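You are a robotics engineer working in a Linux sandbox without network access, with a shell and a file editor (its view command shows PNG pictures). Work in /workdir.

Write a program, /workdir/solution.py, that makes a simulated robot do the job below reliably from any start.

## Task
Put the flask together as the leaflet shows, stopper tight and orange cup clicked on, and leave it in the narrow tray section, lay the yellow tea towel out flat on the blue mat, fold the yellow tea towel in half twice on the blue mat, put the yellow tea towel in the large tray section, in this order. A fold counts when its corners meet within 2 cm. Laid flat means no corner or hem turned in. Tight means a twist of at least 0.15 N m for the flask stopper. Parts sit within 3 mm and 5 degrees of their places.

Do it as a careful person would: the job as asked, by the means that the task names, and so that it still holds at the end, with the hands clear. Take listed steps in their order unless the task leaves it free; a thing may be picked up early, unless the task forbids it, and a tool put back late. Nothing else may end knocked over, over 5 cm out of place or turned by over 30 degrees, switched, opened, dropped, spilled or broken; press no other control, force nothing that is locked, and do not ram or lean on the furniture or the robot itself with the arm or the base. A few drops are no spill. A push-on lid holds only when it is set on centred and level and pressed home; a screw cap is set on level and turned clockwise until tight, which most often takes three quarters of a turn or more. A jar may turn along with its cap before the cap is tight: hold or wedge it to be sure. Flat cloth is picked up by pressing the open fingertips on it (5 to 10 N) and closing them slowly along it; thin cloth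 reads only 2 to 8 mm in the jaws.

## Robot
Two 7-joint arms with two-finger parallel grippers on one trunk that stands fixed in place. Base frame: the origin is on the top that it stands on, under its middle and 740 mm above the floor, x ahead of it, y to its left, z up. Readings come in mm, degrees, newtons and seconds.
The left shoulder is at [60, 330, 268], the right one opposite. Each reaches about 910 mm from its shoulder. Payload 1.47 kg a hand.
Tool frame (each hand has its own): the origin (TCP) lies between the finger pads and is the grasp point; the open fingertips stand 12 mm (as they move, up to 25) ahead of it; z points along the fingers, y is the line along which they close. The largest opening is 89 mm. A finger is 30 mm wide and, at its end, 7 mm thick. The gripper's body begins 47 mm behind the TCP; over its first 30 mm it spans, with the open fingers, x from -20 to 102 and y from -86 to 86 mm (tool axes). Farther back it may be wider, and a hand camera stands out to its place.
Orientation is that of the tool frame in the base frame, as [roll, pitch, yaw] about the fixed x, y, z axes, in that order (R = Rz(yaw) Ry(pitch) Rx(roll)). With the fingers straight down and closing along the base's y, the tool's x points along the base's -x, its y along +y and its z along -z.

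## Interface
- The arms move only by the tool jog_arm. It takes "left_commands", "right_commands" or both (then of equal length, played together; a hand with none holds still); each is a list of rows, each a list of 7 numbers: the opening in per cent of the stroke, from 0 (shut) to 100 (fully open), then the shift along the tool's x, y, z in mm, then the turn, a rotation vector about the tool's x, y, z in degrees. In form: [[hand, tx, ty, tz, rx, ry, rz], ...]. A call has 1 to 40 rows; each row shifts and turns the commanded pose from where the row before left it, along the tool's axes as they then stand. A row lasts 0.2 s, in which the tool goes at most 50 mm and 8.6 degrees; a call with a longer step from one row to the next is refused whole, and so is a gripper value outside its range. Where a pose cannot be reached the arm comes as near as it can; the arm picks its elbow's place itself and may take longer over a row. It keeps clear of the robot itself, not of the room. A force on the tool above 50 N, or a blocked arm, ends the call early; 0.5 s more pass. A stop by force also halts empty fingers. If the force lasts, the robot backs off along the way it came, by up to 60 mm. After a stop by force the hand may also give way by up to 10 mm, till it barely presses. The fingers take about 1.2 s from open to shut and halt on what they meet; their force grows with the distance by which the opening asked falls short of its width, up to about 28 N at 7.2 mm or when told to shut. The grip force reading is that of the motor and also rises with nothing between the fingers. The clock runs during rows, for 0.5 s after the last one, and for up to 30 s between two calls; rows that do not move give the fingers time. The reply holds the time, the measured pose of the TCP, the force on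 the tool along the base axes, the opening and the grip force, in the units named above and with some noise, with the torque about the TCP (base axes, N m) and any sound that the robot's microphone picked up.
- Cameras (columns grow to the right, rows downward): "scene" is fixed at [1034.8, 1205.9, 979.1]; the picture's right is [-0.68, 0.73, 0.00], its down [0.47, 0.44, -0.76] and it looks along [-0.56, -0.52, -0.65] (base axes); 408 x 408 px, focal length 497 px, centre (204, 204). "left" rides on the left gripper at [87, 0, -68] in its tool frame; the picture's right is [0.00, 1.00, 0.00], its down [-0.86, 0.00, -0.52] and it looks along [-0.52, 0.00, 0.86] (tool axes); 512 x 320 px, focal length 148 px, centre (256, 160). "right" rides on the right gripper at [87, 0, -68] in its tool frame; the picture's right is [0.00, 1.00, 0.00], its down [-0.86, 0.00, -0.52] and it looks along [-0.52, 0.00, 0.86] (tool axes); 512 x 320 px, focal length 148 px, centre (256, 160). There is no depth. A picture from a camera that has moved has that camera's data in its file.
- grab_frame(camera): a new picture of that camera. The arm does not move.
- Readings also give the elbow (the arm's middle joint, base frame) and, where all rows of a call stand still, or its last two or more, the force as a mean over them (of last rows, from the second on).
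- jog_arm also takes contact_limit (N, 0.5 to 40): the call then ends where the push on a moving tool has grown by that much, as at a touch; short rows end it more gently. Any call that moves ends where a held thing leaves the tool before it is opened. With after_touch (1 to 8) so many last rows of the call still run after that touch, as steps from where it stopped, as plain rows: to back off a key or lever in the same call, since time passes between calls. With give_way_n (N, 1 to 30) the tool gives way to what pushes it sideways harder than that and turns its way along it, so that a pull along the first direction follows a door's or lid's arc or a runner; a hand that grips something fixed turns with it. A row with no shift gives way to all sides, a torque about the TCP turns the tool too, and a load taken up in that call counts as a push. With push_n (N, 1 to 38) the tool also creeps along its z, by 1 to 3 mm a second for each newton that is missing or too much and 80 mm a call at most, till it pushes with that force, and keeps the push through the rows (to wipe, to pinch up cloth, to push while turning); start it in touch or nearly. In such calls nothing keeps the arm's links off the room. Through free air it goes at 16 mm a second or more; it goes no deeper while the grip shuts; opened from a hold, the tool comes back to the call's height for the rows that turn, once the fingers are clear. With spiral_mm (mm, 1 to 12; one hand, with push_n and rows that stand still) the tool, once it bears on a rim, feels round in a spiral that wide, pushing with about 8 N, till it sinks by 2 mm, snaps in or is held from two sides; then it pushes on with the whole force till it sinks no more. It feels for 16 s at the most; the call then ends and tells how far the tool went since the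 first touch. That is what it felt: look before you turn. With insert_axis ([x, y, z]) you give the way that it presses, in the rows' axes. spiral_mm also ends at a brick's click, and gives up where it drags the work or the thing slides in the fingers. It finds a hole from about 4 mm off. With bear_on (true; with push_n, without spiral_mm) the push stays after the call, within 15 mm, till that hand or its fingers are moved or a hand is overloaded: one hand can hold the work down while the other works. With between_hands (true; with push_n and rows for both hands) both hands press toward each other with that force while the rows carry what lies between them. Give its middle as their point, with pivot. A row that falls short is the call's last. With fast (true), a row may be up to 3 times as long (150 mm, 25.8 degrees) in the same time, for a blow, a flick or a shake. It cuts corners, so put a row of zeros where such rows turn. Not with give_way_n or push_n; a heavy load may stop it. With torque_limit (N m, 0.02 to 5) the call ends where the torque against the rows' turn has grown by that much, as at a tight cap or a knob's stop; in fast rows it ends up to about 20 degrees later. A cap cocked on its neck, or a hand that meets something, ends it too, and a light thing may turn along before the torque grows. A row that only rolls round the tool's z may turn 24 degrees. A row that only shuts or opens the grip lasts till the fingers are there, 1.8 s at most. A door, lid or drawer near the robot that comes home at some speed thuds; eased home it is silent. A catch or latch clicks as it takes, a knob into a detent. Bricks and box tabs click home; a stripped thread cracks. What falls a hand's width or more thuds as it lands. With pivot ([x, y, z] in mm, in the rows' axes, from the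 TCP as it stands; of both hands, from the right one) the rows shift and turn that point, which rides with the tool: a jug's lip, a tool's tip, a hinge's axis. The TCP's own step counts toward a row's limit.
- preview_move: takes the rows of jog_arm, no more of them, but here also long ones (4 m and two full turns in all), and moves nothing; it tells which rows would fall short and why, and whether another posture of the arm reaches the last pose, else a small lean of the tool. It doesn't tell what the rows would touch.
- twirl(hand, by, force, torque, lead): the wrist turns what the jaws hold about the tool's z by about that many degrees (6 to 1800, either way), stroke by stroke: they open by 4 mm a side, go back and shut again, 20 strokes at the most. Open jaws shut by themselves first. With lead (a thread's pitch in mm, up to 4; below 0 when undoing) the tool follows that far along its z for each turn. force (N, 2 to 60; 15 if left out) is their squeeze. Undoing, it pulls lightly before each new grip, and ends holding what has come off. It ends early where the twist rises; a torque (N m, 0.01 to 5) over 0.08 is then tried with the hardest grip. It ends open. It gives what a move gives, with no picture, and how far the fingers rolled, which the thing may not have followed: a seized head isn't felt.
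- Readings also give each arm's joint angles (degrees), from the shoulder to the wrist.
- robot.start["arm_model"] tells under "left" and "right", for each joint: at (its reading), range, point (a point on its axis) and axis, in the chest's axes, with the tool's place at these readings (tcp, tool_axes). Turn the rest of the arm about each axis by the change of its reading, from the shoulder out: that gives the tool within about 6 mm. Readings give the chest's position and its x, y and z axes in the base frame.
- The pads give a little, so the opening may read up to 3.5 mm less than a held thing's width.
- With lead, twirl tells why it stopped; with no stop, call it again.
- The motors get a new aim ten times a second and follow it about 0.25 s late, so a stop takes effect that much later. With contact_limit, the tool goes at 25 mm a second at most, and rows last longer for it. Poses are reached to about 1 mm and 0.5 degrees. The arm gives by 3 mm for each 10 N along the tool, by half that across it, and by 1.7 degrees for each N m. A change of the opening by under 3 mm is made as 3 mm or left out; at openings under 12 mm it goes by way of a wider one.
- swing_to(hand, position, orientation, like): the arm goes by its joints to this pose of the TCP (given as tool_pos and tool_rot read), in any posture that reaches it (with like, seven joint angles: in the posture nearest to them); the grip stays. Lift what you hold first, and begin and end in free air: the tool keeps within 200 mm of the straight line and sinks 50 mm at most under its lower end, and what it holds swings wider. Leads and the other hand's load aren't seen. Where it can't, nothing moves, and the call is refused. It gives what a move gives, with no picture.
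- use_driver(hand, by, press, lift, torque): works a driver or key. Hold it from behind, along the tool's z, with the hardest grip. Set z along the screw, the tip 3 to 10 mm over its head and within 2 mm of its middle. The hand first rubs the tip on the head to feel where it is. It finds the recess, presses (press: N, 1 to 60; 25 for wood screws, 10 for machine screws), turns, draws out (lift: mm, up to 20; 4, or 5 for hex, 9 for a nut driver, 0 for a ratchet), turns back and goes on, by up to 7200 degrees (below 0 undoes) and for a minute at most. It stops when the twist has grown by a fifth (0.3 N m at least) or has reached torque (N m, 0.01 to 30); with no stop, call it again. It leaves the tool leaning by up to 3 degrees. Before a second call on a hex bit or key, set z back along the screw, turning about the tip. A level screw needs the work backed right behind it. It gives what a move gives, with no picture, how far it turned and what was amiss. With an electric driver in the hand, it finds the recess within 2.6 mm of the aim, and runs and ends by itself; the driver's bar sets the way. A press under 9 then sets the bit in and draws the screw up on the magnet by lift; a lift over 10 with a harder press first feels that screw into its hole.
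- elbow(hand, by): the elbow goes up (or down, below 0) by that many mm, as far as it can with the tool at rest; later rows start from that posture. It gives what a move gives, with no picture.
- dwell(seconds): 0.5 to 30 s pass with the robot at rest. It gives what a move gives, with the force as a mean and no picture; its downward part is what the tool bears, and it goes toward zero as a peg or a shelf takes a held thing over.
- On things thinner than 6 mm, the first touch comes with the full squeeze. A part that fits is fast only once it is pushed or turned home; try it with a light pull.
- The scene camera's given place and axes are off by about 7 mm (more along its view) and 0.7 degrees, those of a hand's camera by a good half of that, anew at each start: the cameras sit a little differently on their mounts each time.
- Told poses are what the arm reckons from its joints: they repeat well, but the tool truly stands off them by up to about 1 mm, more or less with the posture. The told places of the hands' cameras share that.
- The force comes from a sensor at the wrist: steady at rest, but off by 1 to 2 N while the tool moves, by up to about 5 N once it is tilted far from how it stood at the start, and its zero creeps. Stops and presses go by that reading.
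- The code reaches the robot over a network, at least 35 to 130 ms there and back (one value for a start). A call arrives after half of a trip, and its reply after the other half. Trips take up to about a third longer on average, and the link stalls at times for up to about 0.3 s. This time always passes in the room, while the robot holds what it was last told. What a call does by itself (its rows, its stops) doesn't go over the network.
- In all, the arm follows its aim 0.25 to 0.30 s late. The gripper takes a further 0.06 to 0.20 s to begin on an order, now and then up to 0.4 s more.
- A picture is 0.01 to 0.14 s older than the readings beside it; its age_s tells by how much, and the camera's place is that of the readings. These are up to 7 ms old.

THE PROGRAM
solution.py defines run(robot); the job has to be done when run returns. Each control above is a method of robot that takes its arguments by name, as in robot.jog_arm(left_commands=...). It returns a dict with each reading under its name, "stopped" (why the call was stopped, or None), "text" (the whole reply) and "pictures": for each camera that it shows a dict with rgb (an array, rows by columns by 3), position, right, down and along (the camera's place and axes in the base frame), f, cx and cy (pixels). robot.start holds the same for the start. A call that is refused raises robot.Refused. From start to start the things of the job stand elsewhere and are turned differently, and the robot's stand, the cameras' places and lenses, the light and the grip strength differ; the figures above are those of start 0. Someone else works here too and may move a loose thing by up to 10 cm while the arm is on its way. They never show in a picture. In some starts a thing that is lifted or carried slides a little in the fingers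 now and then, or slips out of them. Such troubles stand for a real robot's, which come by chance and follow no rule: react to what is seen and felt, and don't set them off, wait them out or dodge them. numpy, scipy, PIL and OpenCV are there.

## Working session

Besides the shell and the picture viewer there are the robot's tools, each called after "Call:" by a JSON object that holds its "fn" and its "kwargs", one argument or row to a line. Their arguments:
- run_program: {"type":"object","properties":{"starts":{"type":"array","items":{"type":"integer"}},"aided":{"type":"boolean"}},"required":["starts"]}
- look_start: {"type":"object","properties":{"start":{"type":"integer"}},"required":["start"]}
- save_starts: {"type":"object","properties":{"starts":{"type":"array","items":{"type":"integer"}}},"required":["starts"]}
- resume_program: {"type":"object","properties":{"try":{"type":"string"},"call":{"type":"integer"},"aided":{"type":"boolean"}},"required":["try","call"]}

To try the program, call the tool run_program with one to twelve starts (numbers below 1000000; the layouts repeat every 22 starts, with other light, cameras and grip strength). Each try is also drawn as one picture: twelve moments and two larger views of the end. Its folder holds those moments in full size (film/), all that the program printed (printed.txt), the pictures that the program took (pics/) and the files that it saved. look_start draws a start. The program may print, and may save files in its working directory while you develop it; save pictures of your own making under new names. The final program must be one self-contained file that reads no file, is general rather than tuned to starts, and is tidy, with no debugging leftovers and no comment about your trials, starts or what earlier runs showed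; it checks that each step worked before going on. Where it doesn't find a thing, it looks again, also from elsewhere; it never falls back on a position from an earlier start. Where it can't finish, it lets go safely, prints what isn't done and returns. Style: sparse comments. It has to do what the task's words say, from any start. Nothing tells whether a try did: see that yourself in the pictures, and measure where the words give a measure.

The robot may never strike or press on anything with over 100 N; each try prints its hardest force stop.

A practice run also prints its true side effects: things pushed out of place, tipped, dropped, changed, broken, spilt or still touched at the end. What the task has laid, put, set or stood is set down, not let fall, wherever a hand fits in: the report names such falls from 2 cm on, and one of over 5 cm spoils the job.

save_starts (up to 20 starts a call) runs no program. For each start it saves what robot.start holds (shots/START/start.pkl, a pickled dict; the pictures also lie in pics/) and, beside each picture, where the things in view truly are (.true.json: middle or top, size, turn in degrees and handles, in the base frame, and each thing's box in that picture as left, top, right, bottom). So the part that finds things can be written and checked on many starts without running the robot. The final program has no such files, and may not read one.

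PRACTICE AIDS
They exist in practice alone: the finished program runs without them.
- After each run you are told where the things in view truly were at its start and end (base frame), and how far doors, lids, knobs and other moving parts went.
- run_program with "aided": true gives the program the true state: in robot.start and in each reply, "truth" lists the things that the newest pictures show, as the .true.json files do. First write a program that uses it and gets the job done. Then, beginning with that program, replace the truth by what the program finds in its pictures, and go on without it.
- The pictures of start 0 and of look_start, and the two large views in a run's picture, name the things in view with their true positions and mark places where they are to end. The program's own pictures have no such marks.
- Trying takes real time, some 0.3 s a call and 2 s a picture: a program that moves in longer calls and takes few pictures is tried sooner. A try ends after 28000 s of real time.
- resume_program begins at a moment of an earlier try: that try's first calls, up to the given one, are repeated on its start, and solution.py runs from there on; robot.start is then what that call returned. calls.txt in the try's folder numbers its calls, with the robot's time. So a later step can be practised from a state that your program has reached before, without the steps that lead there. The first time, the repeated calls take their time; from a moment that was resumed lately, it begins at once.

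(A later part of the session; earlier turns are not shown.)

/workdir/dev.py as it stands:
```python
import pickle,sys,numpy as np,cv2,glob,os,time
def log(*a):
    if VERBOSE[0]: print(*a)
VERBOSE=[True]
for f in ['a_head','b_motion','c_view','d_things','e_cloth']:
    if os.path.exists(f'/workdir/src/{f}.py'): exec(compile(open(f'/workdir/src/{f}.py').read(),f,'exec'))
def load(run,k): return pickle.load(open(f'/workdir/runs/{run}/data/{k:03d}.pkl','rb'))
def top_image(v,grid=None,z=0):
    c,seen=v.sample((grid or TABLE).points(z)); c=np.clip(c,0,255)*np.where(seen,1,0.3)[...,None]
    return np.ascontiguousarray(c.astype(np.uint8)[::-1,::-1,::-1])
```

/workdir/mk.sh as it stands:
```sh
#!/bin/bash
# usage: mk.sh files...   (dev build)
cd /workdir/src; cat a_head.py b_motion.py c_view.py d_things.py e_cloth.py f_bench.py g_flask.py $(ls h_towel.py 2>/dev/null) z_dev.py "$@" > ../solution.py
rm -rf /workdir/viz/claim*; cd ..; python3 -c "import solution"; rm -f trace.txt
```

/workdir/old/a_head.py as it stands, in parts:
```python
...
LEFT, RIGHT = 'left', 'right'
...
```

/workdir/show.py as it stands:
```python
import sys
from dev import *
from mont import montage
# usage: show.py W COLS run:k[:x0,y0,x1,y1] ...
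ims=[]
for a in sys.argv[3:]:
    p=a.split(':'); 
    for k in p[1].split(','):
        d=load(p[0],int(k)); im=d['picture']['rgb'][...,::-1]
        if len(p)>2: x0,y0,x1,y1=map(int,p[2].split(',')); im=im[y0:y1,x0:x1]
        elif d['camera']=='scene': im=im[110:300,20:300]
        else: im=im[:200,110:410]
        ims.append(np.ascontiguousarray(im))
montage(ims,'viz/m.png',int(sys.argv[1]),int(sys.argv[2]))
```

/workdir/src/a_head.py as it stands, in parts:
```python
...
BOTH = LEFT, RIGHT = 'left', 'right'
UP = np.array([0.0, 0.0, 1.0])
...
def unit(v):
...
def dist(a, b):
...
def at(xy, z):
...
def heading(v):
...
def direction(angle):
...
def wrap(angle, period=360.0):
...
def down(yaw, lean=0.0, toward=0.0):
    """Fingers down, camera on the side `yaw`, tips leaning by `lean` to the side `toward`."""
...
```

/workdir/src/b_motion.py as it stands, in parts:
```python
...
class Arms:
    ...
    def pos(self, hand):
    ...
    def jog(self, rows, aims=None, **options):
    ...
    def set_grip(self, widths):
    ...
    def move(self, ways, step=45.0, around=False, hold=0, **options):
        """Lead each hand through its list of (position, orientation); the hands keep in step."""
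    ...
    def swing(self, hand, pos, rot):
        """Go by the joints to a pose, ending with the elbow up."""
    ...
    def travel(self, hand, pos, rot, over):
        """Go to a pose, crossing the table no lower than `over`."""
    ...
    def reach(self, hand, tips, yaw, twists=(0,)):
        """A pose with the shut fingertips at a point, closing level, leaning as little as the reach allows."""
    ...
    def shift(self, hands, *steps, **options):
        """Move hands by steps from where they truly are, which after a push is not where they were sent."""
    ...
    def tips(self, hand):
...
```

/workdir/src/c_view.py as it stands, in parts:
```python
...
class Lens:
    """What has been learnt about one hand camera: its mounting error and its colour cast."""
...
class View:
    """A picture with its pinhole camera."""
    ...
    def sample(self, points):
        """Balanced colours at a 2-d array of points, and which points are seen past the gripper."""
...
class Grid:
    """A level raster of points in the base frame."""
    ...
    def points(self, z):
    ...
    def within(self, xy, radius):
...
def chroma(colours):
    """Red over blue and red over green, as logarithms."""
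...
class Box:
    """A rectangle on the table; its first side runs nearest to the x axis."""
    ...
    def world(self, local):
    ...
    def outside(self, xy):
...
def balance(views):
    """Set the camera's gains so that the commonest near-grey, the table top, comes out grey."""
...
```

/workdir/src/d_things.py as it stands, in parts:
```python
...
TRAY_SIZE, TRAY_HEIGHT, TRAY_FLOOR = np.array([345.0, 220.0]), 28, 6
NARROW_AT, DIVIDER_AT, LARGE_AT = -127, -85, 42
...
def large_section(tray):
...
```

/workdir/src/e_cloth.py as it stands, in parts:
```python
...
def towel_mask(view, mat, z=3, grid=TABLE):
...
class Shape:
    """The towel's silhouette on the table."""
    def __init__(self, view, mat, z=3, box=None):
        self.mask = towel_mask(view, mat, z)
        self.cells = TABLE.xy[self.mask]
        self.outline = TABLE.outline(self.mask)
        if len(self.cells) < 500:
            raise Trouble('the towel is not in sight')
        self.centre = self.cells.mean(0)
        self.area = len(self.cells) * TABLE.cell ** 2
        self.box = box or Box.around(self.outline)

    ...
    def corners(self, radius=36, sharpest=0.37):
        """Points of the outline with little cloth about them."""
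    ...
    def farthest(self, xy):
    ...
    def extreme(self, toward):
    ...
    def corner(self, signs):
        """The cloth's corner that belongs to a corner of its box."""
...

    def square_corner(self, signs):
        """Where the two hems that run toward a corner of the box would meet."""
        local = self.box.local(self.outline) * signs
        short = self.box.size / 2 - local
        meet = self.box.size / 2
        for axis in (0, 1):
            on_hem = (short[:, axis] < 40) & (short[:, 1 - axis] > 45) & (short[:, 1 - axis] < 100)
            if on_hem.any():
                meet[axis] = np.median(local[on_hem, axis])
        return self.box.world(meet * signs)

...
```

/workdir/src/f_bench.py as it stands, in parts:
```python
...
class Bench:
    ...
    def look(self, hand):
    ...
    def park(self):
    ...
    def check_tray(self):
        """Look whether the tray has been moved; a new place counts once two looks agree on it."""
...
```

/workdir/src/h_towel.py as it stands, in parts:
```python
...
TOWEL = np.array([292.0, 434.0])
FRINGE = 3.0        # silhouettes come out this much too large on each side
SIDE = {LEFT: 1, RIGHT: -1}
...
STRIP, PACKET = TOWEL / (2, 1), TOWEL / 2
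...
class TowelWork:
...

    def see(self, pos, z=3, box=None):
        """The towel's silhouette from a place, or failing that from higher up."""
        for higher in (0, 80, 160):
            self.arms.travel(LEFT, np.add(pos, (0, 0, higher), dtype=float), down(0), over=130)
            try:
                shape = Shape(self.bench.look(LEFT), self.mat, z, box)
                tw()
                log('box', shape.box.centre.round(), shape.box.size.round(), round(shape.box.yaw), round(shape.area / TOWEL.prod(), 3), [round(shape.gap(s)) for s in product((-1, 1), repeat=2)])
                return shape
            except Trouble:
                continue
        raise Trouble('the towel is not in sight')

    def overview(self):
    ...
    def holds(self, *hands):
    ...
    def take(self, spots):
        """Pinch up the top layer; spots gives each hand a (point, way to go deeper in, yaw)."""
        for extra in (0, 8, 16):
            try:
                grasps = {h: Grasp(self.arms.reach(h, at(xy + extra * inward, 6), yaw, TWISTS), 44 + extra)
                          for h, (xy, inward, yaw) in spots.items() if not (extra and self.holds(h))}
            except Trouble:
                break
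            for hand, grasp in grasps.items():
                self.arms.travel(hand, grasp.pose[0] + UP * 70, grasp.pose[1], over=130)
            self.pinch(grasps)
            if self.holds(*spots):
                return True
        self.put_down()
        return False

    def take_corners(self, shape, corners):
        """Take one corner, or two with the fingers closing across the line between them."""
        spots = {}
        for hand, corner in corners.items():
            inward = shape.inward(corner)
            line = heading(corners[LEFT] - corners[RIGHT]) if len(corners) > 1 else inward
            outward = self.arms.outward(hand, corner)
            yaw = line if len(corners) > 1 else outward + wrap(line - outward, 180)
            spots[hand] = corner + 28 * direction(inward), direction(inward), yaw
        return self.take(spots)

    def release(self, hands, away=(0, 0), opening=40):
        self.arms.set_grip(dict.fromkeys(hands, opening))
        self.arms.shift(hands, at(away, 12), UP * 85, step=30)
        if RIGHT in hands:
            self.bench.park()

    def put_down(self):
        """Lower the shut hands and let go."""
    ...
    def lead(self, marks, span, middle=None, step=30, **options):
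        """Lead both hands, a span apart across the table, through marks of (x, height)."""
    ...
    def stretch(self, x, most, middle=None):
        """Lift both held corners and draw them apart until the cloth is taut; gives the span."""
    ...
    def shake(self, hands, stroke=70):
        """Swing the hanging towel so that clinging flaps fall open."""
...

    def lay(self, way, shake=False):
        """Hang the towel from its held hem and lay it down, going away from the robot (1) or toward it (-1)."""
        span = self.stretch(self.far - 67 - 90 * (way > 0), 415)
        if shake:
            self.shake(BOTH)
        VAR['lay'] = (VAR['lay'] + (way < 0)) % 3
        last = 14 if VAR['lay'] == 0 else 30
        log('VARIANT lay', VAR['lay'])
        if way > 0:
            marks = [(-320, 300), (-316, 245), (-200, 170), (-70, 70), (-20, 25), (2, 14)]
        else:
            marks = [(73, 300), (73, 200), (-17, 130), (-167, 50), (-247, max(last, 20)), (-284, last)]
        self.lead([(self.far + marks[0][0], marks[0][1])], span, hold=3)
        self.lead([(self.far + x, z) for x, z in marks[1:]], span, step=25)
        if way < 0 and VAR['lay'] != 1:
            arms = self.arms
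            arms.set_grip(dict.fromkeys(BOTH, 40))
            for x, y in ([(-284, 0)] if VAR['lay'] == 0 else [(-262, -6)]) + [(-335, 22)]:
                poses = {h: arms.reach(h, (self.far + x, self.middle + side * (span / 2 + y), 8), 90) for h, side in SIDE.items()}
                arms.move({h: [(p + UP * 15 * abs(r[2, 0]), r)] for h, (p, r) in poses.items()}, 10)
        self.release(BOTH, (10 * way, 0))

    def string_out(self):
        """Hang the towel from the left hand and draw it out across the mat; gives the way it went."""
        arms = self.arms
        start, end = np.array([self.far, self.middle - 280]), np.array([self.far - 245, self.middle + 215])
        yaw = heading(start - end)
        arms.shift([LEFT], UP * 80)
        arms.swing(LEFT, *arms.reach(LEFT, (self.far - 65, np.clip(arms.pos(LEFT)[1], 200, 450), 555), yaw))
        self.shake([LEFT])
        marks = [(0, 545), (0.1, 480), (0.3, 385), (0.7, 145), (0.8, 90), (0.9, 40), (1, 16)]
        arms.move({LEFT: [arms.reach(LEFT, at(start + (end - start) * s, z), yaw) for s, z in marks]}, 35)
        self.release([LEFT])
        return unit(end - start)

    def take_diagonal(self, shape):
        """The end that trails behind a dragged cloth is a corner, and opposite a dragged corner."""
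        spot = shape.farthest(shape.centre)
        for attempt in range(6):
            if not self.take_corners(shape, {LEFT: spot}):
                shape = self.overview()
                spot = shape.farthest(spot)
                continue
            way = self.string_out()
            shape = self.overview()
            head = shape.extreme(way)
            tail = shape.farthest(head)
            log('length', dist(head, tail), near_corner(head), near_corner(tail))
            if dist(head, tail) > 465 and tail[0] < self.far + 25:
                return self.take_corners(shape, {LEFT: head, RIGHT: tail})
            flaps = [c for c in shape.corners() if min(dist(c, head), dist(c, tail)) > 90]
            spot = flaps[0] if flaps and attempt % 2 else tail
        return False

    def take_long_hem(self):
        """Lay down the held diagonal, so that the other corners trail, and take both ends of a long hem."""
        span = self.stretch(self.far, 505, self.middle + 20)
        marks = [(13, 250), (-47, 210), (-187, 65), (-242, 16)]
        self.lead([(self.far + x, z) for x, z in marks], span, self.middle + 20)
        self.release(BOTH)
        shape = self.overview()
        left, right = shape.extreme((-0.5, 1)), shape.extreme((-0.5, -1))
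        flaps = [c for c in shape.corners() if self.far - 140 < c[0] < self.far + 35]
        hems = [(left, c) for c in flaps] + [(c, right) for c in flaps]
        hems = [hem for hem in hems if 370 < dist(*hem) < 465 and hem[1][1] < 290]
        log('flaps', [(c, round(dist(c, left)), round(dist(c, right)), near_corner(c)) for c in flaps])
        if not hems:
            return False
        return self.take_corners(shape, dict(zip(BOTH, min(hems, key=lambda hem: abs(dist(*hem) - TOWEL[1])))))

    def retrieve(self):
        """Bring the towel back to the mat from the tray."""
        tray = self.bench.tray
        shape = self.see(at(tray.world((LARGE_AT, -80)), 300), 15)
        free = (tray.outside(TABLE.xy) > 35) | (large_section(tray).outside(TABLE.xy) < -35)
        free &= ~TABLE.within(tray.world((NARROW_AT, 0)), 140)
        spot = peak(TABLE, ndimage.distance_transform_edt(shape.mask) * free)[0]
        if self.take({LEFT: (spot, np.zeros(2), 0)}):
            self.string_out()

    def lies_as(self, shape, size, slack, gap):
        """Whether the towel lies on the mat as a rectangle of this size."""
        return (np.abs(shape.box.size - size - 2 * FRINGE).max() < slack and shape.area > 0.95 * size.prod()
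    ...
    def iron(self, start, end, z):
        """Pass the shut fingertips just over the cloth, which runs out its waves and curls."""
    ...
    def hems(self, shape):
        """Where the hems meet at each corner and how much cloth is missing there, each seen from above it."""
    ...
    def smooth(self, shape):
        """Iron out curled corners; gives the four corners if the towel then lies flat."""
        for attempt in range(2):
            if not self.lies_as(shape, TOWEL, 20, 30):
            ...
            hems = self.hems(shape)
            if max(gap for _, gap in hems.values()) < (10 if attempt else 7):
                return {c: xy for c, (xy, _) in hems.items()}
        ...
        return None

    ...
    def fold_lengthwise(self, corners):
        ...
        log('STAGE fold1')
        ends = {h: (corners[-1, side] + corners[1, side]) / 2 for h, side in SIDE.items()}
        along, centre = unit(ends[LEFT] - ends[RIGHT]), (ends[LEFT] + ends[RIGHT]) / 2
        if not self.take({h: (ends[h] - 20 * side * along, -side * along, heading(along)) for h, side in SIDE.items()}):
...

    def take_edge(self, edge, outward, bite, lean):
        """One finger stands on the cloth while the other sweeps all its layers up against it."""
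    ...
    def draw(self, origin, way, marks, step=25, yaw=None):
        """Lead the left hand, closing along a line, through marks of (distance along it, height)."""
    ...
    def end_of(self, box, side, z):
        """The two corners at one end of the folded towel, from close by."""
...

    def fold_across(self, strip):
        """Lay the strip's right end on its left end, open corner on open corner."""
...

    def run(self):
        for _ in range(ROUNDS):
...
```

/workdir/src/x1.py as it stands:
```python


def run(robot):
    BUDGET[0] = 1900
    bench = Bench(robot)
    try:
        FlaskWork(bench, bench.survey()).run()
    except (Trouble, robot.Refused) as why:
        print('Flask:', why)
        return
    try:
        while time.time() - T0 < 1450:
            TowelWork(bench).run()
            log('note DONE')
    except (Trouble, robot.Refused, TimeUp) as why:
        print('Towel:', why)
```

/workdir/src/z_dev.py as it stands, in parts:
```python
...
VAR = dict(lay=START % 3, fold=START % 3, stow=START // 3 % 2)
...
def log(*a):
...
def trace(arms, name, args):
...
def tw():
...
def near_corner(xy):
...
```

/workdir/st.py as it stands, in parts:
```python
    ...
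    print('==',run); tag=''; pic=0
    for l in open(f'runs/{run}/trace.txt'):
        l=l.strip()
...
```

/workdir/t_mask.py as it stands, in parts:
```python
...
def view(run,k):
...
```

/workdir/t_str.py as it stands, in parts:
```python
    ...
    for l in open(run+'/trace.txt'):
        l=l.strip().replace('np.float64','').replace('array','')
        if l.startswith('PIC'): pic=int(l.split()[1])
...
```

```bash
cd /workdir && python3 show.py 330 5 047_start35:28,29,30,36,37,39 047_start41:28,29,31,32,33 047_start42:42,43,45,47
```

```text
(no output)
```

View /workdir/viz/m.png

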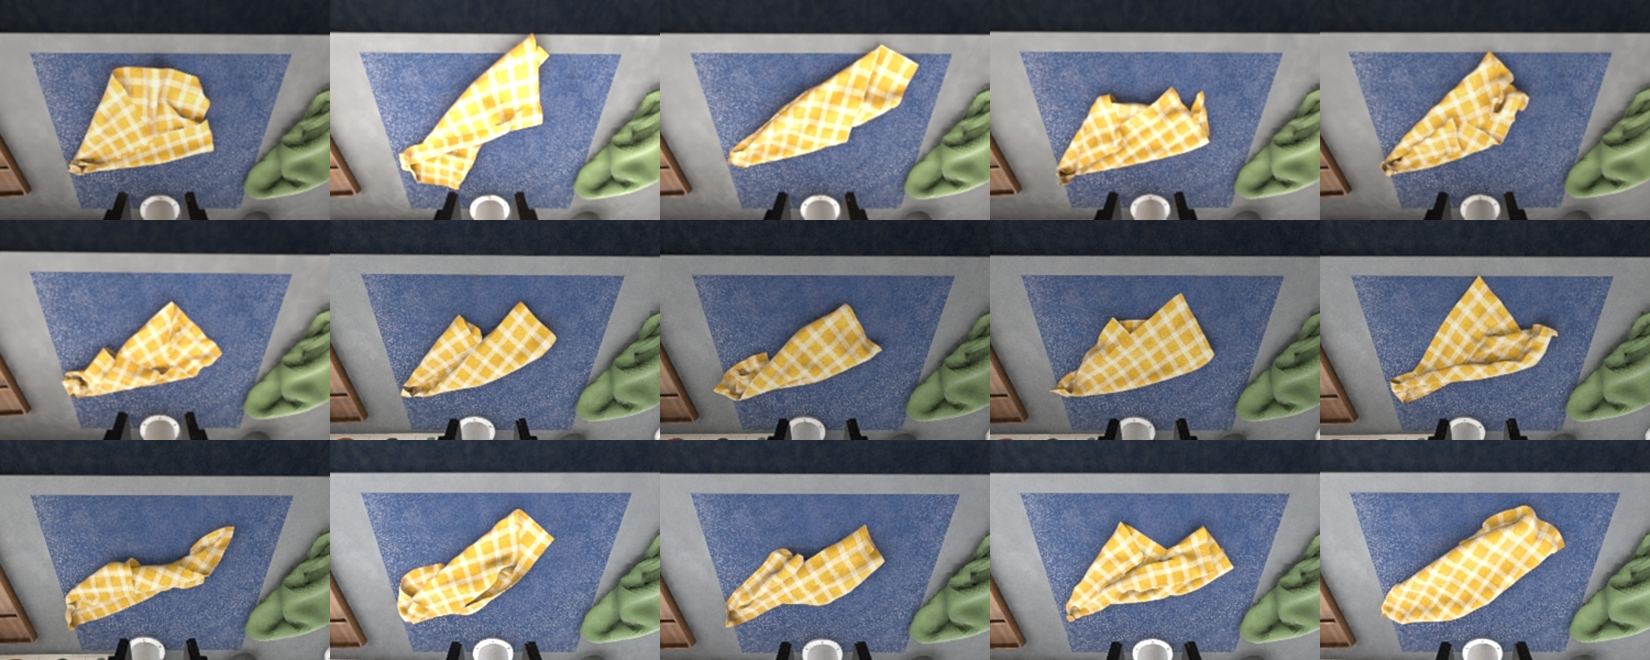

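```bash
cd /workdir && python3 show.py 300 6 047_start35:33,34,35 047_start42:47,48,49 047_start36:28,29,30 045_start25:35,36,37 045_start25:45,46,47 045_start27:42,43,44 047_start34:35,36,37 047_start41:33,34,35; for r in 047_start35 047_start42 045_start25 045_start27; do grep -E "^(flaps|pinch.*right|span|LAY)" runs/$r/trace.txt | sed 's/np.float64//g; s/array//g' | grep -A3 flaps | head -12| cut -c1-170; echo; done
```

```text
flaps [(([396., 422.]), 283, 361, 'c3@4')]
pinch [('left', ([192., 607.,  22.]), 3.3, 'c2@30'), ('right', ([457., 223.,  23.]), 2.4, 'c0@28')]
span 451.2412052735516 502.6557595443428 True 3.3 2.4
flaps [(([376., 446.]), 234, 391, 'c3@7')]
pinch [('left', ([349., 439.,  24.]), 2.9, 'c3@28'), ('right', ([224., 116.,  24.]), 2.4, 'c0@22')]
LAY 1
span 331.39484611627074 390.08817833009084 True 2.9 2.4

flaps []
pinch [('left', ([207., 586.,  24.]), 2.4, 'c3@21'), ('right', ([383., 178.,  22.]), 2.4, 'c1@21')]
span 429.4763032556214 495.3322674426601 True 2.4 2.4
flaps [(([402., 442.]), 252, 403, 'c2@8')]
pinch [('left', ([374., 437.,  25.]), 2.4, 'c2@27'), ('right', ([203., 125.,  24.]), 2.4, 'c1@10')]
LAY 1
span 341.02409565781625 391.00189216722885 True 2.4 2.4

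flaps [(([422., 262.]), 403, 260, 'c2@4'), (([382., 414.]), 258, 351, 'c0@5')]
pinch [('left', ([217., 578.,  25.]), 3.2, 'c1@16'), ('right', ([394., 268.,  23.]), 11.6, 'c2@28')]
LAY 1
span 341.81652687056436 374.3260038180251 True 3.2 11.6
--
flaps [(([404., 438.]), 268, 404, 'c2@2'), (([434., 260.]), 416, 285, 'c0@2')]
pinch [('left', ([199., 569.,  24.]), 2.0, 'c3@20'), ('right', ([406., 264.,  22.]), 2.3, 'c0@28')]
LAY 1
span 354.4688939439327 391.5132780465591 True 2.3 2.3
--
flaps [(([412., 480.]), 260, 426, 'c2@2'), (([380., 238.]), 417, 221, 'c0@1')]
pinch [('left', ([387., 469.,  26.]), 2.3, 'c2@27'), ('right', ([208., 138.,  24.]), 5.6, 'c1@11')]

flaps [(([336., 110.]), 506, 126, 'c1@3'), (([420., 462.]), 261, 390, 'c2@59')]
pinch [('left', ([395., 449.,  26.]), 10.0, 'c2@38'), ('right', ([231., 152.,  23.]), 2.8, 'c1@114')]
LAY 1
span 324.02967188601957 412.7140206882879 False 10.0 2.8
--
flaps [(([420., 266.]), 406, 278, 'c2@6')]
pinch [('left', ([214., 584.,  25.]), 2.4, 'c1@23'), ('right', ([392., 270.,  22.]), 2.4, 'c2@25')]
LAY 1
span 345.90286346933266 407.46944756123844 True 2.4 2.4
```

View /workdir/viz/m.png

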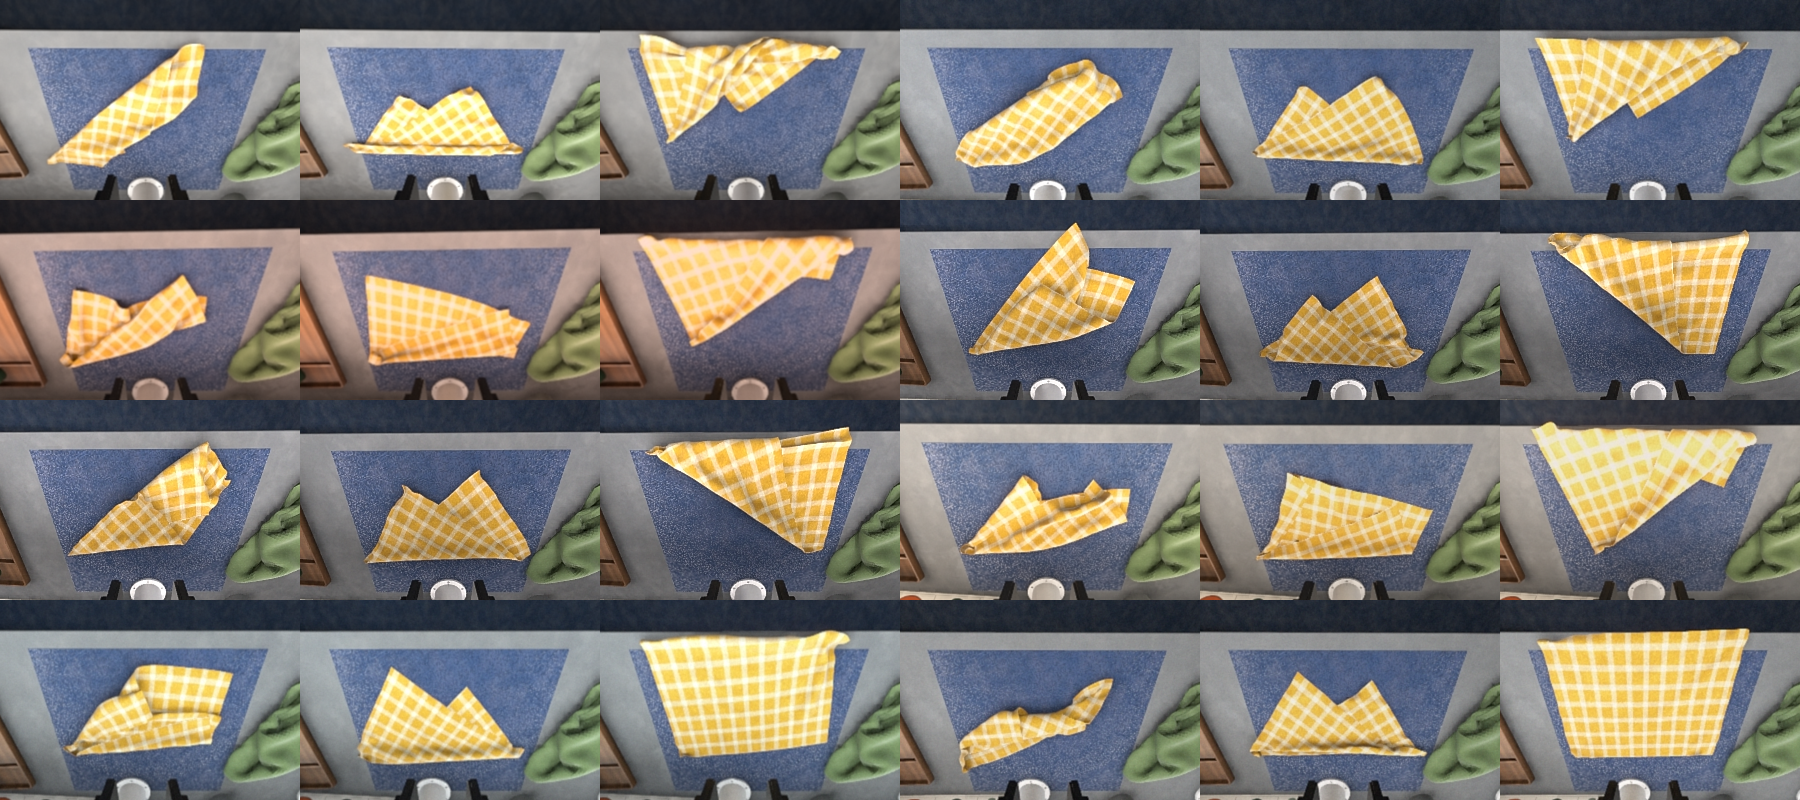

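```bash
cd /workdir && python3 - <<'E'
s=open('src/e_cloth.py').read()
s=s.replace("""        self.mask = towel_mask(view, mat, z)
""","""        self.view, self.z = view, z
        self.mask = towel_mask(view, mat, z)
""")
s=s.replace('''    def square_corner(self''','''    def runs_along(self, xy, angle, radius=45):
        """How well the checks on top at a place run along and across a heading, from -1 to 1."""
        grid = Grid(xy - radius, xy + radius, 2.0)
        warm = cv2.GaussianBlur(chroma(self.view.sample(grid.points(self.z))[0])[0], (0, 0), 1)
        dx, dy = np.gradient(warm)
        weight = (dx * dx + dy * dy) * grid.within(xy, radius)
        return float(np.average(np.cos(4 * (np.arctan2(dy, dx) - np.radians(angle))), weights=weight + 1e-12))

    def square_corner(self''')
open('src/e_cloth.py','w').write(s)
E
cat > ctx.py <<'E'
from dev import *
import re,ast
def bench_of(run):
    """lens, mat, tray from the trace of a run"""
    L=[l for l in open(f'runs/{run}/trace.txt') if l.startswith('calib 10')]
    f=lambda l:[np.array([float(v) for v in m.split()]) for m in re.findall(r'\[([-\d. e+]+)\]',l)][-2:]
    lens={LEFT:Lens(),RIGHT:Lens()}
    lens[LEFT].mount,m=f(L[0]); lens[RIGHT].mount,_=f(L[1])
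    vs=[View(d['picture'],lens[d['camera']]) for d in (load(run,k) for k in range(1,8))]
    balance(vs[:2]+vs[5:7]); balance(vs[2:5])
    return lens,Box(m[:2],m[2:4],m[4])
def view_of(run,k,lens):
    d=load(run,k); return View(d['picture'],lens[d['camera']]),d
E
cat > t_top.py <<'E'
from ctx import *
for run in sorted(os.listdir('runs')):
    if run[:3] not in sys.argv[1:]: continue
    lines=[l.strip().replace('np.float64','').replace('array','') for l in open(f'runs/{run}/trace.txt')]
    lens=None; pic=0
    for i,l in enumerate(lines):
        if l.startswith('PIC'): pic=int(l.split()[1])
        if l.startswith('flaps'):
            rest=[m for m in lines[i+1:] if m.startswith(('pinch','LAY','TOWEL','flaps','length'))]
            if len(rest)<3 or not rest[1].startswith('LAY') or 'right' not in rest[0]: continue
            if lens is None: lens,mat=bench_of(run)
            v,d=view_of(run,pic,lens); s=Shape(v,mat)
            left,right=s.extreme((-0.5,1)),s.extreme((-0.5,-1))
            P=[np.array([float(x) for x in m.split(',')][:2]) for m in re.findall(r'\(\[([-\d., ]+)\]\)',rest[0])]
            mid=(left+right)/2+(70,0)
            res=re.match(r'TOWEL \[\[.*\]\] ([\d.]+)',rest[2])
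            a=heading(P[0]-P[1]); dg=heading(left-right)
            print(run,pic,'hem-diag %d'%wrap(a-dg),'score %.2f other %.2f'%(s.runs_along(mid,a),s.runs_along(mid,2*dg-a)),'->',res and res[1],re.findall(r'c\d@\d+',rest[0]))
E
python3 t_top.py 045 047
```

```text
045_start23 29 hem-diag 32 score -0.13 other -0.02 -> 0.55 ['c2@67', 'c1@28']
045_start23 36 hem-diag -27 score 0.26 other -0.15 -> 0.89 ['c3@30', 'c0@22']
045_start23 45 hem-diag 24 score -0.13 other 0.24 -> 0.5 ['c0@12', 'c3@28']
045_start23 48 hem-diag -16 score 0.09 other -0.24 -> 0.84 ['c1@28', 'c2@30']
045_start24 30 hem-diag -31 score 0.26 other -0.10 -> 0.85 ['c0@29', 'c3@37']
045_start24 47 hem-diag 27 score -0.04 other 0.20 -> 0.45 ['c3@11', 'c0@28']
045_start24 58 hem-diag 25 score 0.21 other -0.18 -> 0.92 ['c0@17', 'c3@27']
045_start25 36 hem-diag 29 score 0.17 other 0.22 -> 0.54 ['c1@16', 'c2@28']
045_start25 46 hem-diag 31 score -0.01 other 0.33 -> 0.52 ['c3@20', 'c0@28']
045_start25 49 hem-diag -30 score 0.28 other -0.15 -> 0.84 ['c2@27', 'c1@11']
045_start26 29 hem-diag -26 score 0.30 other -0.15 -> 0.94 ['c3@29', 'c0@19']
045_start27 43 hem-diag -30 score -0.28 other 0.10 -> 0.55 ['c2@38', 'c1@114']
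045_start27 52 hem-diag 29 score 0.25 other -0.01 -> 0.81 ['c1@23', 'c2@25']
045_start29 33 hem-diag -25 score 0.12 other -0.13 -> 0.77 ['c0@28', 'c3@9']
045_start29 42 hem-diag 27 score 0.30 other -0.17 -> 0.81 ['c2@36', 'c1@20']
045_start30 38 hem-diag -29 score 0.17 other 0.16 -> 0.88 ['c1@28', 'c2@26']
045_start30 47 hem-diag 29 score -0.16 other 0.35 -> 0.44 ['c2@48', 'c1@28']
045_start30 56 hem-diag -30 score 0.30 other -0.01 -> 0.78 ['c1@28', 'c2@30']
045_start31 29 hem-diag -32 score 0.27 other -0.00 -> 0.83 ['c2@28', 'c1@28']
045_start32 32 hem-diag -29 score 0.13 other -0.01 -> 0.9 ['c1@27', 'c2@28']
047_start33 37 hem-diag -19 score 0.26 other -0.22 -> 0.76 ['c2@26', 'c1@3']
047_start34 36 hem-diag -31 score 0.18 other -0.02 -> 0.9 ['c2@28', 'c1@30']
047_start35 34 hem-diag -19 score -0.18 other 0.09 -> 0.41 ['c3@28', 'c0@22']
047_start36 29 hem-diag -28 score -0.25 other 0.18 -> 0.47 ['c2@29', 'c1@91']
047_start36 39 hem-diag -26 score 0.15 other -0.06 -> 0.84 ['c3@27', 'c0@28']
047_start37 36 hem-diag 29 score -0.27 other 0.25 -> 0.56 ['c2@117', 'c1@27']
047_start38 29 hem-diag 26 score -0.06 other 0.04 -> 0.97 ['c3@16', 'c0@28']
047_start39 29 hem-diag -30 score -0.04 other 0.08 -> 0.55 ['c2@27', 'c1@62']
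047_start39 35 hem-diag 30 score 0.20 other 0.01 -> 0.83 ['c2@30', 'c1@27']
047_start40 32 hem-diag 21 score 0.18 other -0.18 -> 0.92 ['c3@5', 'c0@27']
047_start41 34 hem-diag -28 score 0.20 other 0.01 -> 0.98 ['c1@28', 'c2@20']
047_start42 48 hem-diag -24 score -0.11 other 0.17 -> 0.42 ['c2@27', 'c1@10']
047_start44 32 hem-diag -29 score 0.24 other 0.03 -> 0.82 ['c3@27', 'c0@28']
```

```bash
cd /workdir && cp src/h_towel.py old/h_towel_047.py && python3 - <<'E'
s=open('src/h_towel.py').read()
def sub(a,b,new):
    global s
    i=s.index(a); j=s.index(b,i); s=s[:i]+new+s[j:]
s=s.replace('''    def see(self, pos, z=3, box=None):''','''    def see(self, pos, z=3, box=None, hand=LEFT):''')
s=s.replace('''            self.arms.travel(LEFT, np.add(pos, (0, 0, higher), dtype=float), down(0), over=130)
            try:
                shape = Shape(self.bench.look(LEFT), self.mat, z, box)''','''            self.arms.travel(hand, np.add(pos, (0, 0, higher), dtype=float), down(0), over=130)
            try:
                shape = Shape(self.bench.look(hand), self.mat, z, box)''')
sub('    def take_corners(','    def release(','''    def take_corners(self, shape, corners):
        """Take two corners, with the fingers closing across the line between them."""
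        line = heading(corners[LEFT] - corners[RIGHT])
        inward = {h: direction(shape.inward(xy)) for h, xy in corners.items()}
        return self.take({h: (xy + 28 * inward[h], inward[h], line) for h, xy in corners.items()})

    def take_tip(self, hand, shape, tip):
        """Take one corner, so that it will point away from the other hand."""
        inward = direction(shape.inward(tip))
        return self.take({hand: (tip + 28 * inward, inward, heading(-SIDE[hand] * inward))})

''')
sub('    def lay(','    def take_long_hem(','''    def lay(self, way, shake=False):
        """Hang the towel from its held hem and lay it down, going away from the robot (1) or toward it (-1)."""
        arms = self.arms
        span = self.stretch(self.far - 67 - 90 * (way > 0), 415)
        if shake:
            self.shake(BOTH)
        if way > 0:
            marks = [(-320, 300), (-316, 245), (-200, 170), (-70, 70), (-20, 25), (2, 14)]
        else:
            marks = [(73, 300), (73, 200), (-17, 130), (-167, 50), (-247, 30), (-284, 30)]
        self.lead([(self.far + marks[0][0], marks[0][1])], span, hold=3)
        self.lead([(self.far + x, z) for x, z in marks[1:]], span, step=25)
        if way < 0:
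            arms.set_grip(dict.fromkeys(BOTH, 40))
            for x, y in (-262, -6), (-335, 22):
                poses = {h: arms.reach(h, (self.far + x, self.middle + side * (span / 2 + y), 8), 90)
                         for h, side in SIDE.items()}
                arms.move({h: [(p + UP * 15 * abs(r[2, 0]), r)] for h, (p, r) in poses.items()}, 10)
        self.release(BOTH, (10 * way, 0))

    def string_out(self):
        """Hang the towel from the left hand and draw it out across the mat."""
        arms = self.arms
        start, end = np.array([self.far, self.middle - 280]), np.array([self.far - 275, self.middle + 275])
        yaw = heading(end - start)
        arms.shift([LEFT], UP * 80)
        arms.swing(LEFT, *arms.reach(LEFT, (self.far - 65, np.clip(arms.pos(LEFT)[1], 200, 450), 555), yaw))
        self.shake([LEFT])
        arms.move({LEFT: [arms.reach(LEFT, at(start, 545), yaw)]}, 25, hold=5)
        marks = [(0.08, 490), (0.3, 375), (0.65, 130), (0.8, 60), (1, 30)]
        arms.move({LEFT: [arms.reach(LEFT, at(start + (end - start) * s, z), yaw) for s, z in marks]}, 35)
        return self.holds(LEFT)

    def take_diagonal(self, shape):
        """The end that trails behind a dragged cloth is a corner, and opposite a dragged corner."""
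        spot = shape.farthest(shape.centre)
        for attempt in range(6):
            if not (self.take_tip(LEFT, shape, spot) and self.string_out()):
                self.put_down()
                shape = self.overview()
                spot = shape.farthest(spot)
                continue
            head = self.arms.tips(LEFT)[:2]
            shape = self.see((360, self.middle - 150, 300), hand=RIGHT)
            tail = shape.farthest(head)
            log('length', dist(head, tail), near_corner(head), near_corner(tail))
            if dist(head, tail) > 455 and tail[0] < self.far + 25 and tail[1] < 285:
                return self.take_tip(RIGHT, shape, tail) and self.holds(LEFT)
            self.bench.park()
            self.arms.shift([LEFT], at(unit(tail - head) * 60, -10))
            self.release([LEFT])
            flaps = [c for c in shape.corners() if min(dist(c, head), dist(c, tail)) > 150]
            spot = flaps[0] if flaps and attempt % 3 == 2 else tail
        return False

''')
sub("        hems = [hem for hem","    def retrieve(",'''        hems = [hem for hem in hems if 360 < dist(*hem) < 465 and hem[1][1] < 290]
        # the two halves overlap, and only the upper one's hem comes free when it is lifted
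        on_top = [shape.runs_along((left + right) / 2 + (70, 0), heading(a - b)) for a, b in hems]
        log('flaps', [(c, round(dist(c, left)), round(dist(c, right)), near_corner(c)) for c in flaps], on_top)
        return max(on_top, default=0) > 0 and self.take_corners(shape, dict(zip(BOTH, hems[np.argmax(on_top)])))

''')
s=s.replace('''        if self.take({LEFT: (spot, np.zeros(2), 0)}):
            self.string_out()
''','''        if self.take({LEFT: (spot, np.zeros(2), 0)}):
            self.string_out()
            self.arms.shift([LEFT], (25, -55, -10))
            self.release([LEFT])
''')
sub("            if max(gap for _, gap in hems.values())","                shape = self.overview()\n        return None",'''            if max(gap for _, gap in hems.values()) < 10:
                return {c: xy for c, (xy, _) in hems.items()}
            if attempt == 0:
                for c, (xy, gap) in hems.items():
                    if gap >= 10:
                        log('note iron', c)
                        self.iron(xy - 50 * np.array(c), xy + 10 * np.array(c), 7.5)
''')
s=s.replace('''            shape = self.overview()
            if self.lies_as(shape, TOWEL, 20, 30):
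                flat''','''            self.put_down()
            shape = self.overview()
            if way < 0 and self.lies_as(shape, TOWEL, 20, 30):
                flat''')
s=s.replace('''        ends = {h: (corners[-1, side] + corners[1, side]) / 2 for h, side in SIDE.items()}
''','''        inward = direction(heading(corners[1, 1] - corners[1, -1]) + 90)
        ends = {h: corners[1, side] + unit(corners[-1, side] - corners[1, side]) * (STRIP[0] + FRINGE) for h, side in SIDE.items()}
''').replace("        inward = direction(heading(corners[1, 1] - corners[1, -1]) + 90)\n","")
sub("    def fold_across(","    def run(",'''    def pat(self, corner, along, across, floor):
        """Press down the waves behind the open corner."""
        self.arms.set_grip({LEFT: 0})
        yaw = self.arms.state[LEFT + '_tool_rot'][2]
        marks = [(back, floor + z) for back in (-55, -35, -15) for z in (48, 9, 9, 48)]
        self.draw(corner - 20 * across, along, marks, 15, yaw)
        self.arms.set_grip({LEFT: 44})

    def fold_across(self, strip):
        """Lay the strip's right end on its left end, open corner on open corner."""
        log('STAGE fold2')
        VAR['fold'] = v = (VAR['fold'] + 1) % 3
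        log('VARIANT fold', v)
        (across, along), bite, inset = strip.box.axes, (46, 54, 54)[v], 45
        goal = self.end_of(strip.box, 1, 6)[1]
        near, far = self.end_of(strip.box, -1, 6)
        edge = far + unit(near - far) * inset
        if not self.take_edge(edge, -along, bite, 5):
            return None
        log('note', near, far, goal)
        line = goal - across * inset
        self.draw(line, along, [(-340, 90), (-284, 130)])
        if not self.draw(line, along, [(-230, 170), (-130, 110), (-24 - bite, 55)]):
            return None
        if v == 0:
            self.draw(line, along, [(9 - bite, 16)], 20)
            self.arms.set_grip({LEFT: 36})
            self.draw(line, along, [(-22, 20), (22, 20), (32, 50), (10, 100)], 12)
            self.bench.look(LEFT); tw()
            side = goal - across * 14
            self.iron(side - along * 75, side + along * 25, 20)
        elif v == 1:
            self.draw(line, along, [(9 - bite, 38)], 12)
            self.bench.look(LEFT); tw()
            self.arms.set_grip({LEFT: 66})
            self.arms.shift([LEFT], UP * 50)
        else:
            self.draw(line, along, [(12 - bite, 22)], 12)
            self.bench.look(LEFT); tw()
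            self.arms.jog({LEFT: [[g, 0, 5, 0, 0, 0, 0] for g in (20, 31, 42, 53, 64, 75)] + [[75] + [0] * 6] * 2})
            self.arms.grip[LEFT] = 75
            self.arms.shift([LEFT], UP * 60)
        self.bench.look(LEFT); tw()
        self.pat(goal, along, across, 1)
        packet = self.see(at(goal - along * 105 - (90, 0), 240), 10)
        return packet if self.lies_as(packet, PACKET, 26, 25) else None

    def stow(self, packet):
        """Hang the folded towel from its open end, which keeps the corners together, and lay it in the large section."""
        log('STAGE stow')
        self.bench.check_tray()
        VAR['stow'] = (VAR['stow'] + 1) % 2
        log('VARIANT stow', VAR['stow'])
        tray, bite, inset = self.bench.tray, (68, 74)[VAR['stow']], 58
        packet = self.see(at(packet.box.corner((0, 1)) - (20, 60), 210), 10)
        across, along = packet.box.axes
        edge = packet.box.corner((1, 1)) - along * FRINGE - across * (inset + FRINGE)
        if not self.take_edge(edge, along, bite, 6):
            return False
        if not self.draw(edge, -along, [(110, 100), (150, 170), (150, 235)]):
            return False
        self.bench.look(LEFT); tw()
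        line, yaw = (tray.world((0, inset - 76)), tray.axes[0]), tray.yaw - 90
        hanging, end = 218 - bite, 154 - bite
        self.draw(*line, [(-50, 235)], 30, yaw)
        self.draw(*line, [(-58, hanging + 30)], 15, yaw)
        self.draw(*line, [(-62, hanging + 6), (-30, hanging - 18), (end - 58, 72), (end - 23, 44), (end, 40)], 16, yaw)
        self.bench.look(LEFT); tw()
        self.arms.set_grip({LEFT: 70})
        self.arms.shift([LEFT], UP * 50)
        self.bench.look(LEFT); tw()
        self.pat(tray.world((142, -76)), tray.axes[0], -tray.axes[1], TRAY_FLOOR)
        packet = self.see(at(tray.world((LARGE_AT, 0)) - (20, 0), 260), 18)
        log('note outside', large_section(tray).outside(packet.outline).max())
        return (large_section(tray).outside(packet.outline).max() < 12
                and np.abs(packet.box.size - PACKET[::-1] - 2 * FRINGE).max() < 28)

''')
open('src/h_towel.py','w').write(s)
s=open('src/x1.py').read().replace('1900','2100').replace('1450','1500'); open('src/x1.py','w').write(s)
E
./mk.sh x1.py; cat mock.py | head -90
```

```text
import pickle, sys, numpy as np, os
import solution as S
from solution import *
S.log = lambda *a: print(*a) if a and str(a[0]).startswith(('STAGE', 'reach')) else None
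class Mock:
    class Refused(Exception): pass
    def __init__(self):
        self.start = pickle.load(open('/workdir/shots/1/start.pkl', 'rb'))
        self.s = {k: v for k, v in self.start.items() if k != 'pictures'}
        self.s['stopped'] = None; self.s['text'] = 'torque asked for'
        self.chain = S.load_chains()
        self.p = {h: np.array(self.s[h + '_tool_pos'], float) for h in BOTH}
        self.r = {h: Rotation.from_euler('xyz', self.s[h + '_tool_rot'], degrees=True).as_matrix() for h in BOTH}
        self.closed = 3; self.t = 0; self.n = 0
    def update(self, h, tag):
        q = self.chain[h].inverse(self.p[h], self.r[h])
        if q is None: self.bad.append((h, self.p[h].round()))
        else: self.s[h + '_joint angles'] = list(q)
        self.s[h + '_tool_pos'] = list(self.p[h]); self.s[h + '_tool_rot'] = list(Rotation.from_matrix(self.r[h]).as_euler('xyz', degrees=True))
    def done(self):
        import traceback
        if self.bad: print('  unreachable', len(self.bad), self.bad[0], self.bad[-1], [f.name for f in traceback.extract_stack()[2:-5]][-3:])
        self.n += 1
        return dict(self.s)
    def jog_arm(self, left_commands=None, right_commands=None, **o):
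        self.bad = []
        assert not (left_commands and right_commands) or len(left_commands) == len(right_commands)
        for h, rows in ((LEFT, left_commands), (RIGHT, right_commands)):
            assert rows is None or 0 < len(rows) <= 40
            for row in rows or []:
                assert np.linalg.norm(row[1:4]) <= 50 * (3 if o.get('fast') else 1) and np.linalg.norm(row[4:]) <= 8.6 and 0 <= row[0] <= 100, row
                self.p[h] = self.p[h] + self.r[h] @ row[1:4]; self.r[h] = self.r[h] @ turn(row[4:])
                self.s[h + '_grip_width'] = max(row[0] * 0.89, self.closed)
                self.update(h, 'jog')
        return self.done()
    def swing_to(self, hand, position, orientation, like):
        self.bad = []
        self.p[hand] = np.array(position); self.r[hand] = Rotation.from_euler('xyz', orientation, degrees=True).as_matrix()
        self.update(hand, 'swing'); return self.done()
    def twirl(self, **k): self.bad = []; return self.done()
    elbow = twirl
POLY = [None]
def fake_mask(view, mat, z=3, grid=TABLE):
    m = np.zeros(TABLE.xy.shape[:2], np.uint8)
    cv2.fillPoly(m, [((np.array(POLY[0]) - TABLE.low) / 2)[:, ::-1].astype(np.int32)], 1)
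    return m > 0
S.towel_mask = fake_mask
S.vote = lambda *a: np.zeros(3)
def rect(x0, x1, y0, y1): return [(x0, y0), (x1, y0), (x1, y1), (x0, y1)]
def main():
  for my in (327, 277):
    print('mat', my); d = my - 327
    robot = Mock(); bench = Bench(robot)
    bench.mat = Box((267, my), (405, 515), 0); bench.tray = Box((280, 820 + d), TRAY_SIZE, 2)
    bench.look = lambda h: None; bench.check_tray = lambda: None
    bench.park()
    if 'f' in sys.argv[1]:
        POLY[0] = rect(200, 330, 270, 540)
        P = dict(zip(PARTS, np.array([(84, 646), (169, 645), (248, 626), (356, 645), (500, 694.)])))
        S.find_parts = lambda *a: dict(P); S.find_top = lambda v, p, near, z: near
        work = FlaskWork(bench, [None])
        grasp = work.grasp
        def g(part, *a): robot.closed = part.width - 1; return grasp(part, *a)
        work.grasp = g
        press = work.press
        def pr(part, f): robot.closed = 0; press(part, f); return True
        work.press = pr
        work.run(); print('calls', robot.n)
    if 't' in sys.argv[1]:
        robot.closed = 3
        work = TowelWork(bench)
        def poly(p): POLY[0] = np.array(p) + (0, d)
        poly([(230, 300), (320, 270), (335, 511), (200, 400)]); shape = work.overview()
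        poly([(205, 570), (300, 240), (440, 130), (420, 300)]); print(work.take_diagonal(shape))
        poly([(225, 610), (225, 100), (450, 230), (350, 350), (450, 460)]); print(work.take_long_hem())
        work.lay(1, True)
        for way, p in ((-1, rect(220, 515, 115, 552)), (-1, rect(220, 515, 115, 552)), (-1, rect(220, 515, 115, 552)), (1, rect(155, 452, 115, 552))):
            poly(p); shape = work.overview()
            work.take_corners(shape, {h: shape.corner((way, side)) for h, side in SIDE.items()}); work.lay(way)
        print(work.lies_as(shape, TOWEL, 16, 12)); flat = work.smooth(shape); [work.iron(xy - 50 * np.array(c), xy + 10 * np.array(c), 7.5) for c, xy in flat.items()]; poly(rect(288, 441, 112, 550)); strip = work.fold_lengthwise(flat)
        print([work.fold_across(strip) for _ in range(3)])
        poly(rect(288, 441, 335, 555)); work.stow(work.overview()); print('calls', robot.n)
        poly(rect(230, 400, 740, 900)); work.retrieve()
        work.take({LEFT: (np.array([300., 400]), np.zeros(2), 0)}); work.put_down()
if __name__ == '__main__': main()
```

```bash
cd /workdir && sed -i 's/^S.vote = lambda.*/S.vote = lambda *a: np.zeros(3)\nS.Shape.runs_along = lambda *a: 0.2/' mock.py && python3 mock.py t; rm -f trace.txt
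```

```text
mat 327
True
True
True
STAGE fold1
STAGE fold2
STAGE fold2
STAGE fold2
[None, None, None]
STAGE stow
calls 260
mat 277
  unreachable 1 ('left', array([281., 385., 137.])) ('left', array([281., 385., 137.])) ['take_diagonal', 'string_out']
True
True
True
STAGE fold1
STAGE fold2
STAGE fold2
STAGE fold2
[None, None, None]
STAGE stow
calls 260
  unreachable 1 ('left', array([281., 385., 137.])) ('left', array([281., 385., 137.])) ['retrieve', 'string_out']
  unreachable 1 ('left', array([220., 505.,  45.])) ('left', array([220., 505.,  45.])) ['retrieve', 'shift']
  unreachable 1 ('left', array([220., 505.,  45.])) ('left', array([220., 505.,  45.])) ['retrieve', 'release']
  unreachable 1 ('left', array([220., 505.,  57.])) ('left', array([220., 505.,  57.])) ['retrieve', 'release', 'shift']
```

```bash
cd /workdir && python3 - <<'E'
s=open('src/h_towel.py').read()
s=s.replace("            self.arms.shift([LEFT], at(unit(tail - head) * 60, -10))\n","").replace("            self.arms.shift([LEFT], (25, -55, -10))\n","")
s=s.replace("np.array([self.far - 275, self.middle + 275])","np.array([self.far - 260, self.middle + 280])").replace("(0.8, 60), (1, 30)]","(0.8, 60), (1, 24)]")
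open('src/h_towel.py','w').write(s)
E
./mk.sh x1.py; python3 mock.py t | grep -v STAGE; rm -f trace.txt
```

```text
mat 327
True
True
True
[None, None, None]
calls 260
mat 277
True
True
True
[None, None, None]
calls 260
```

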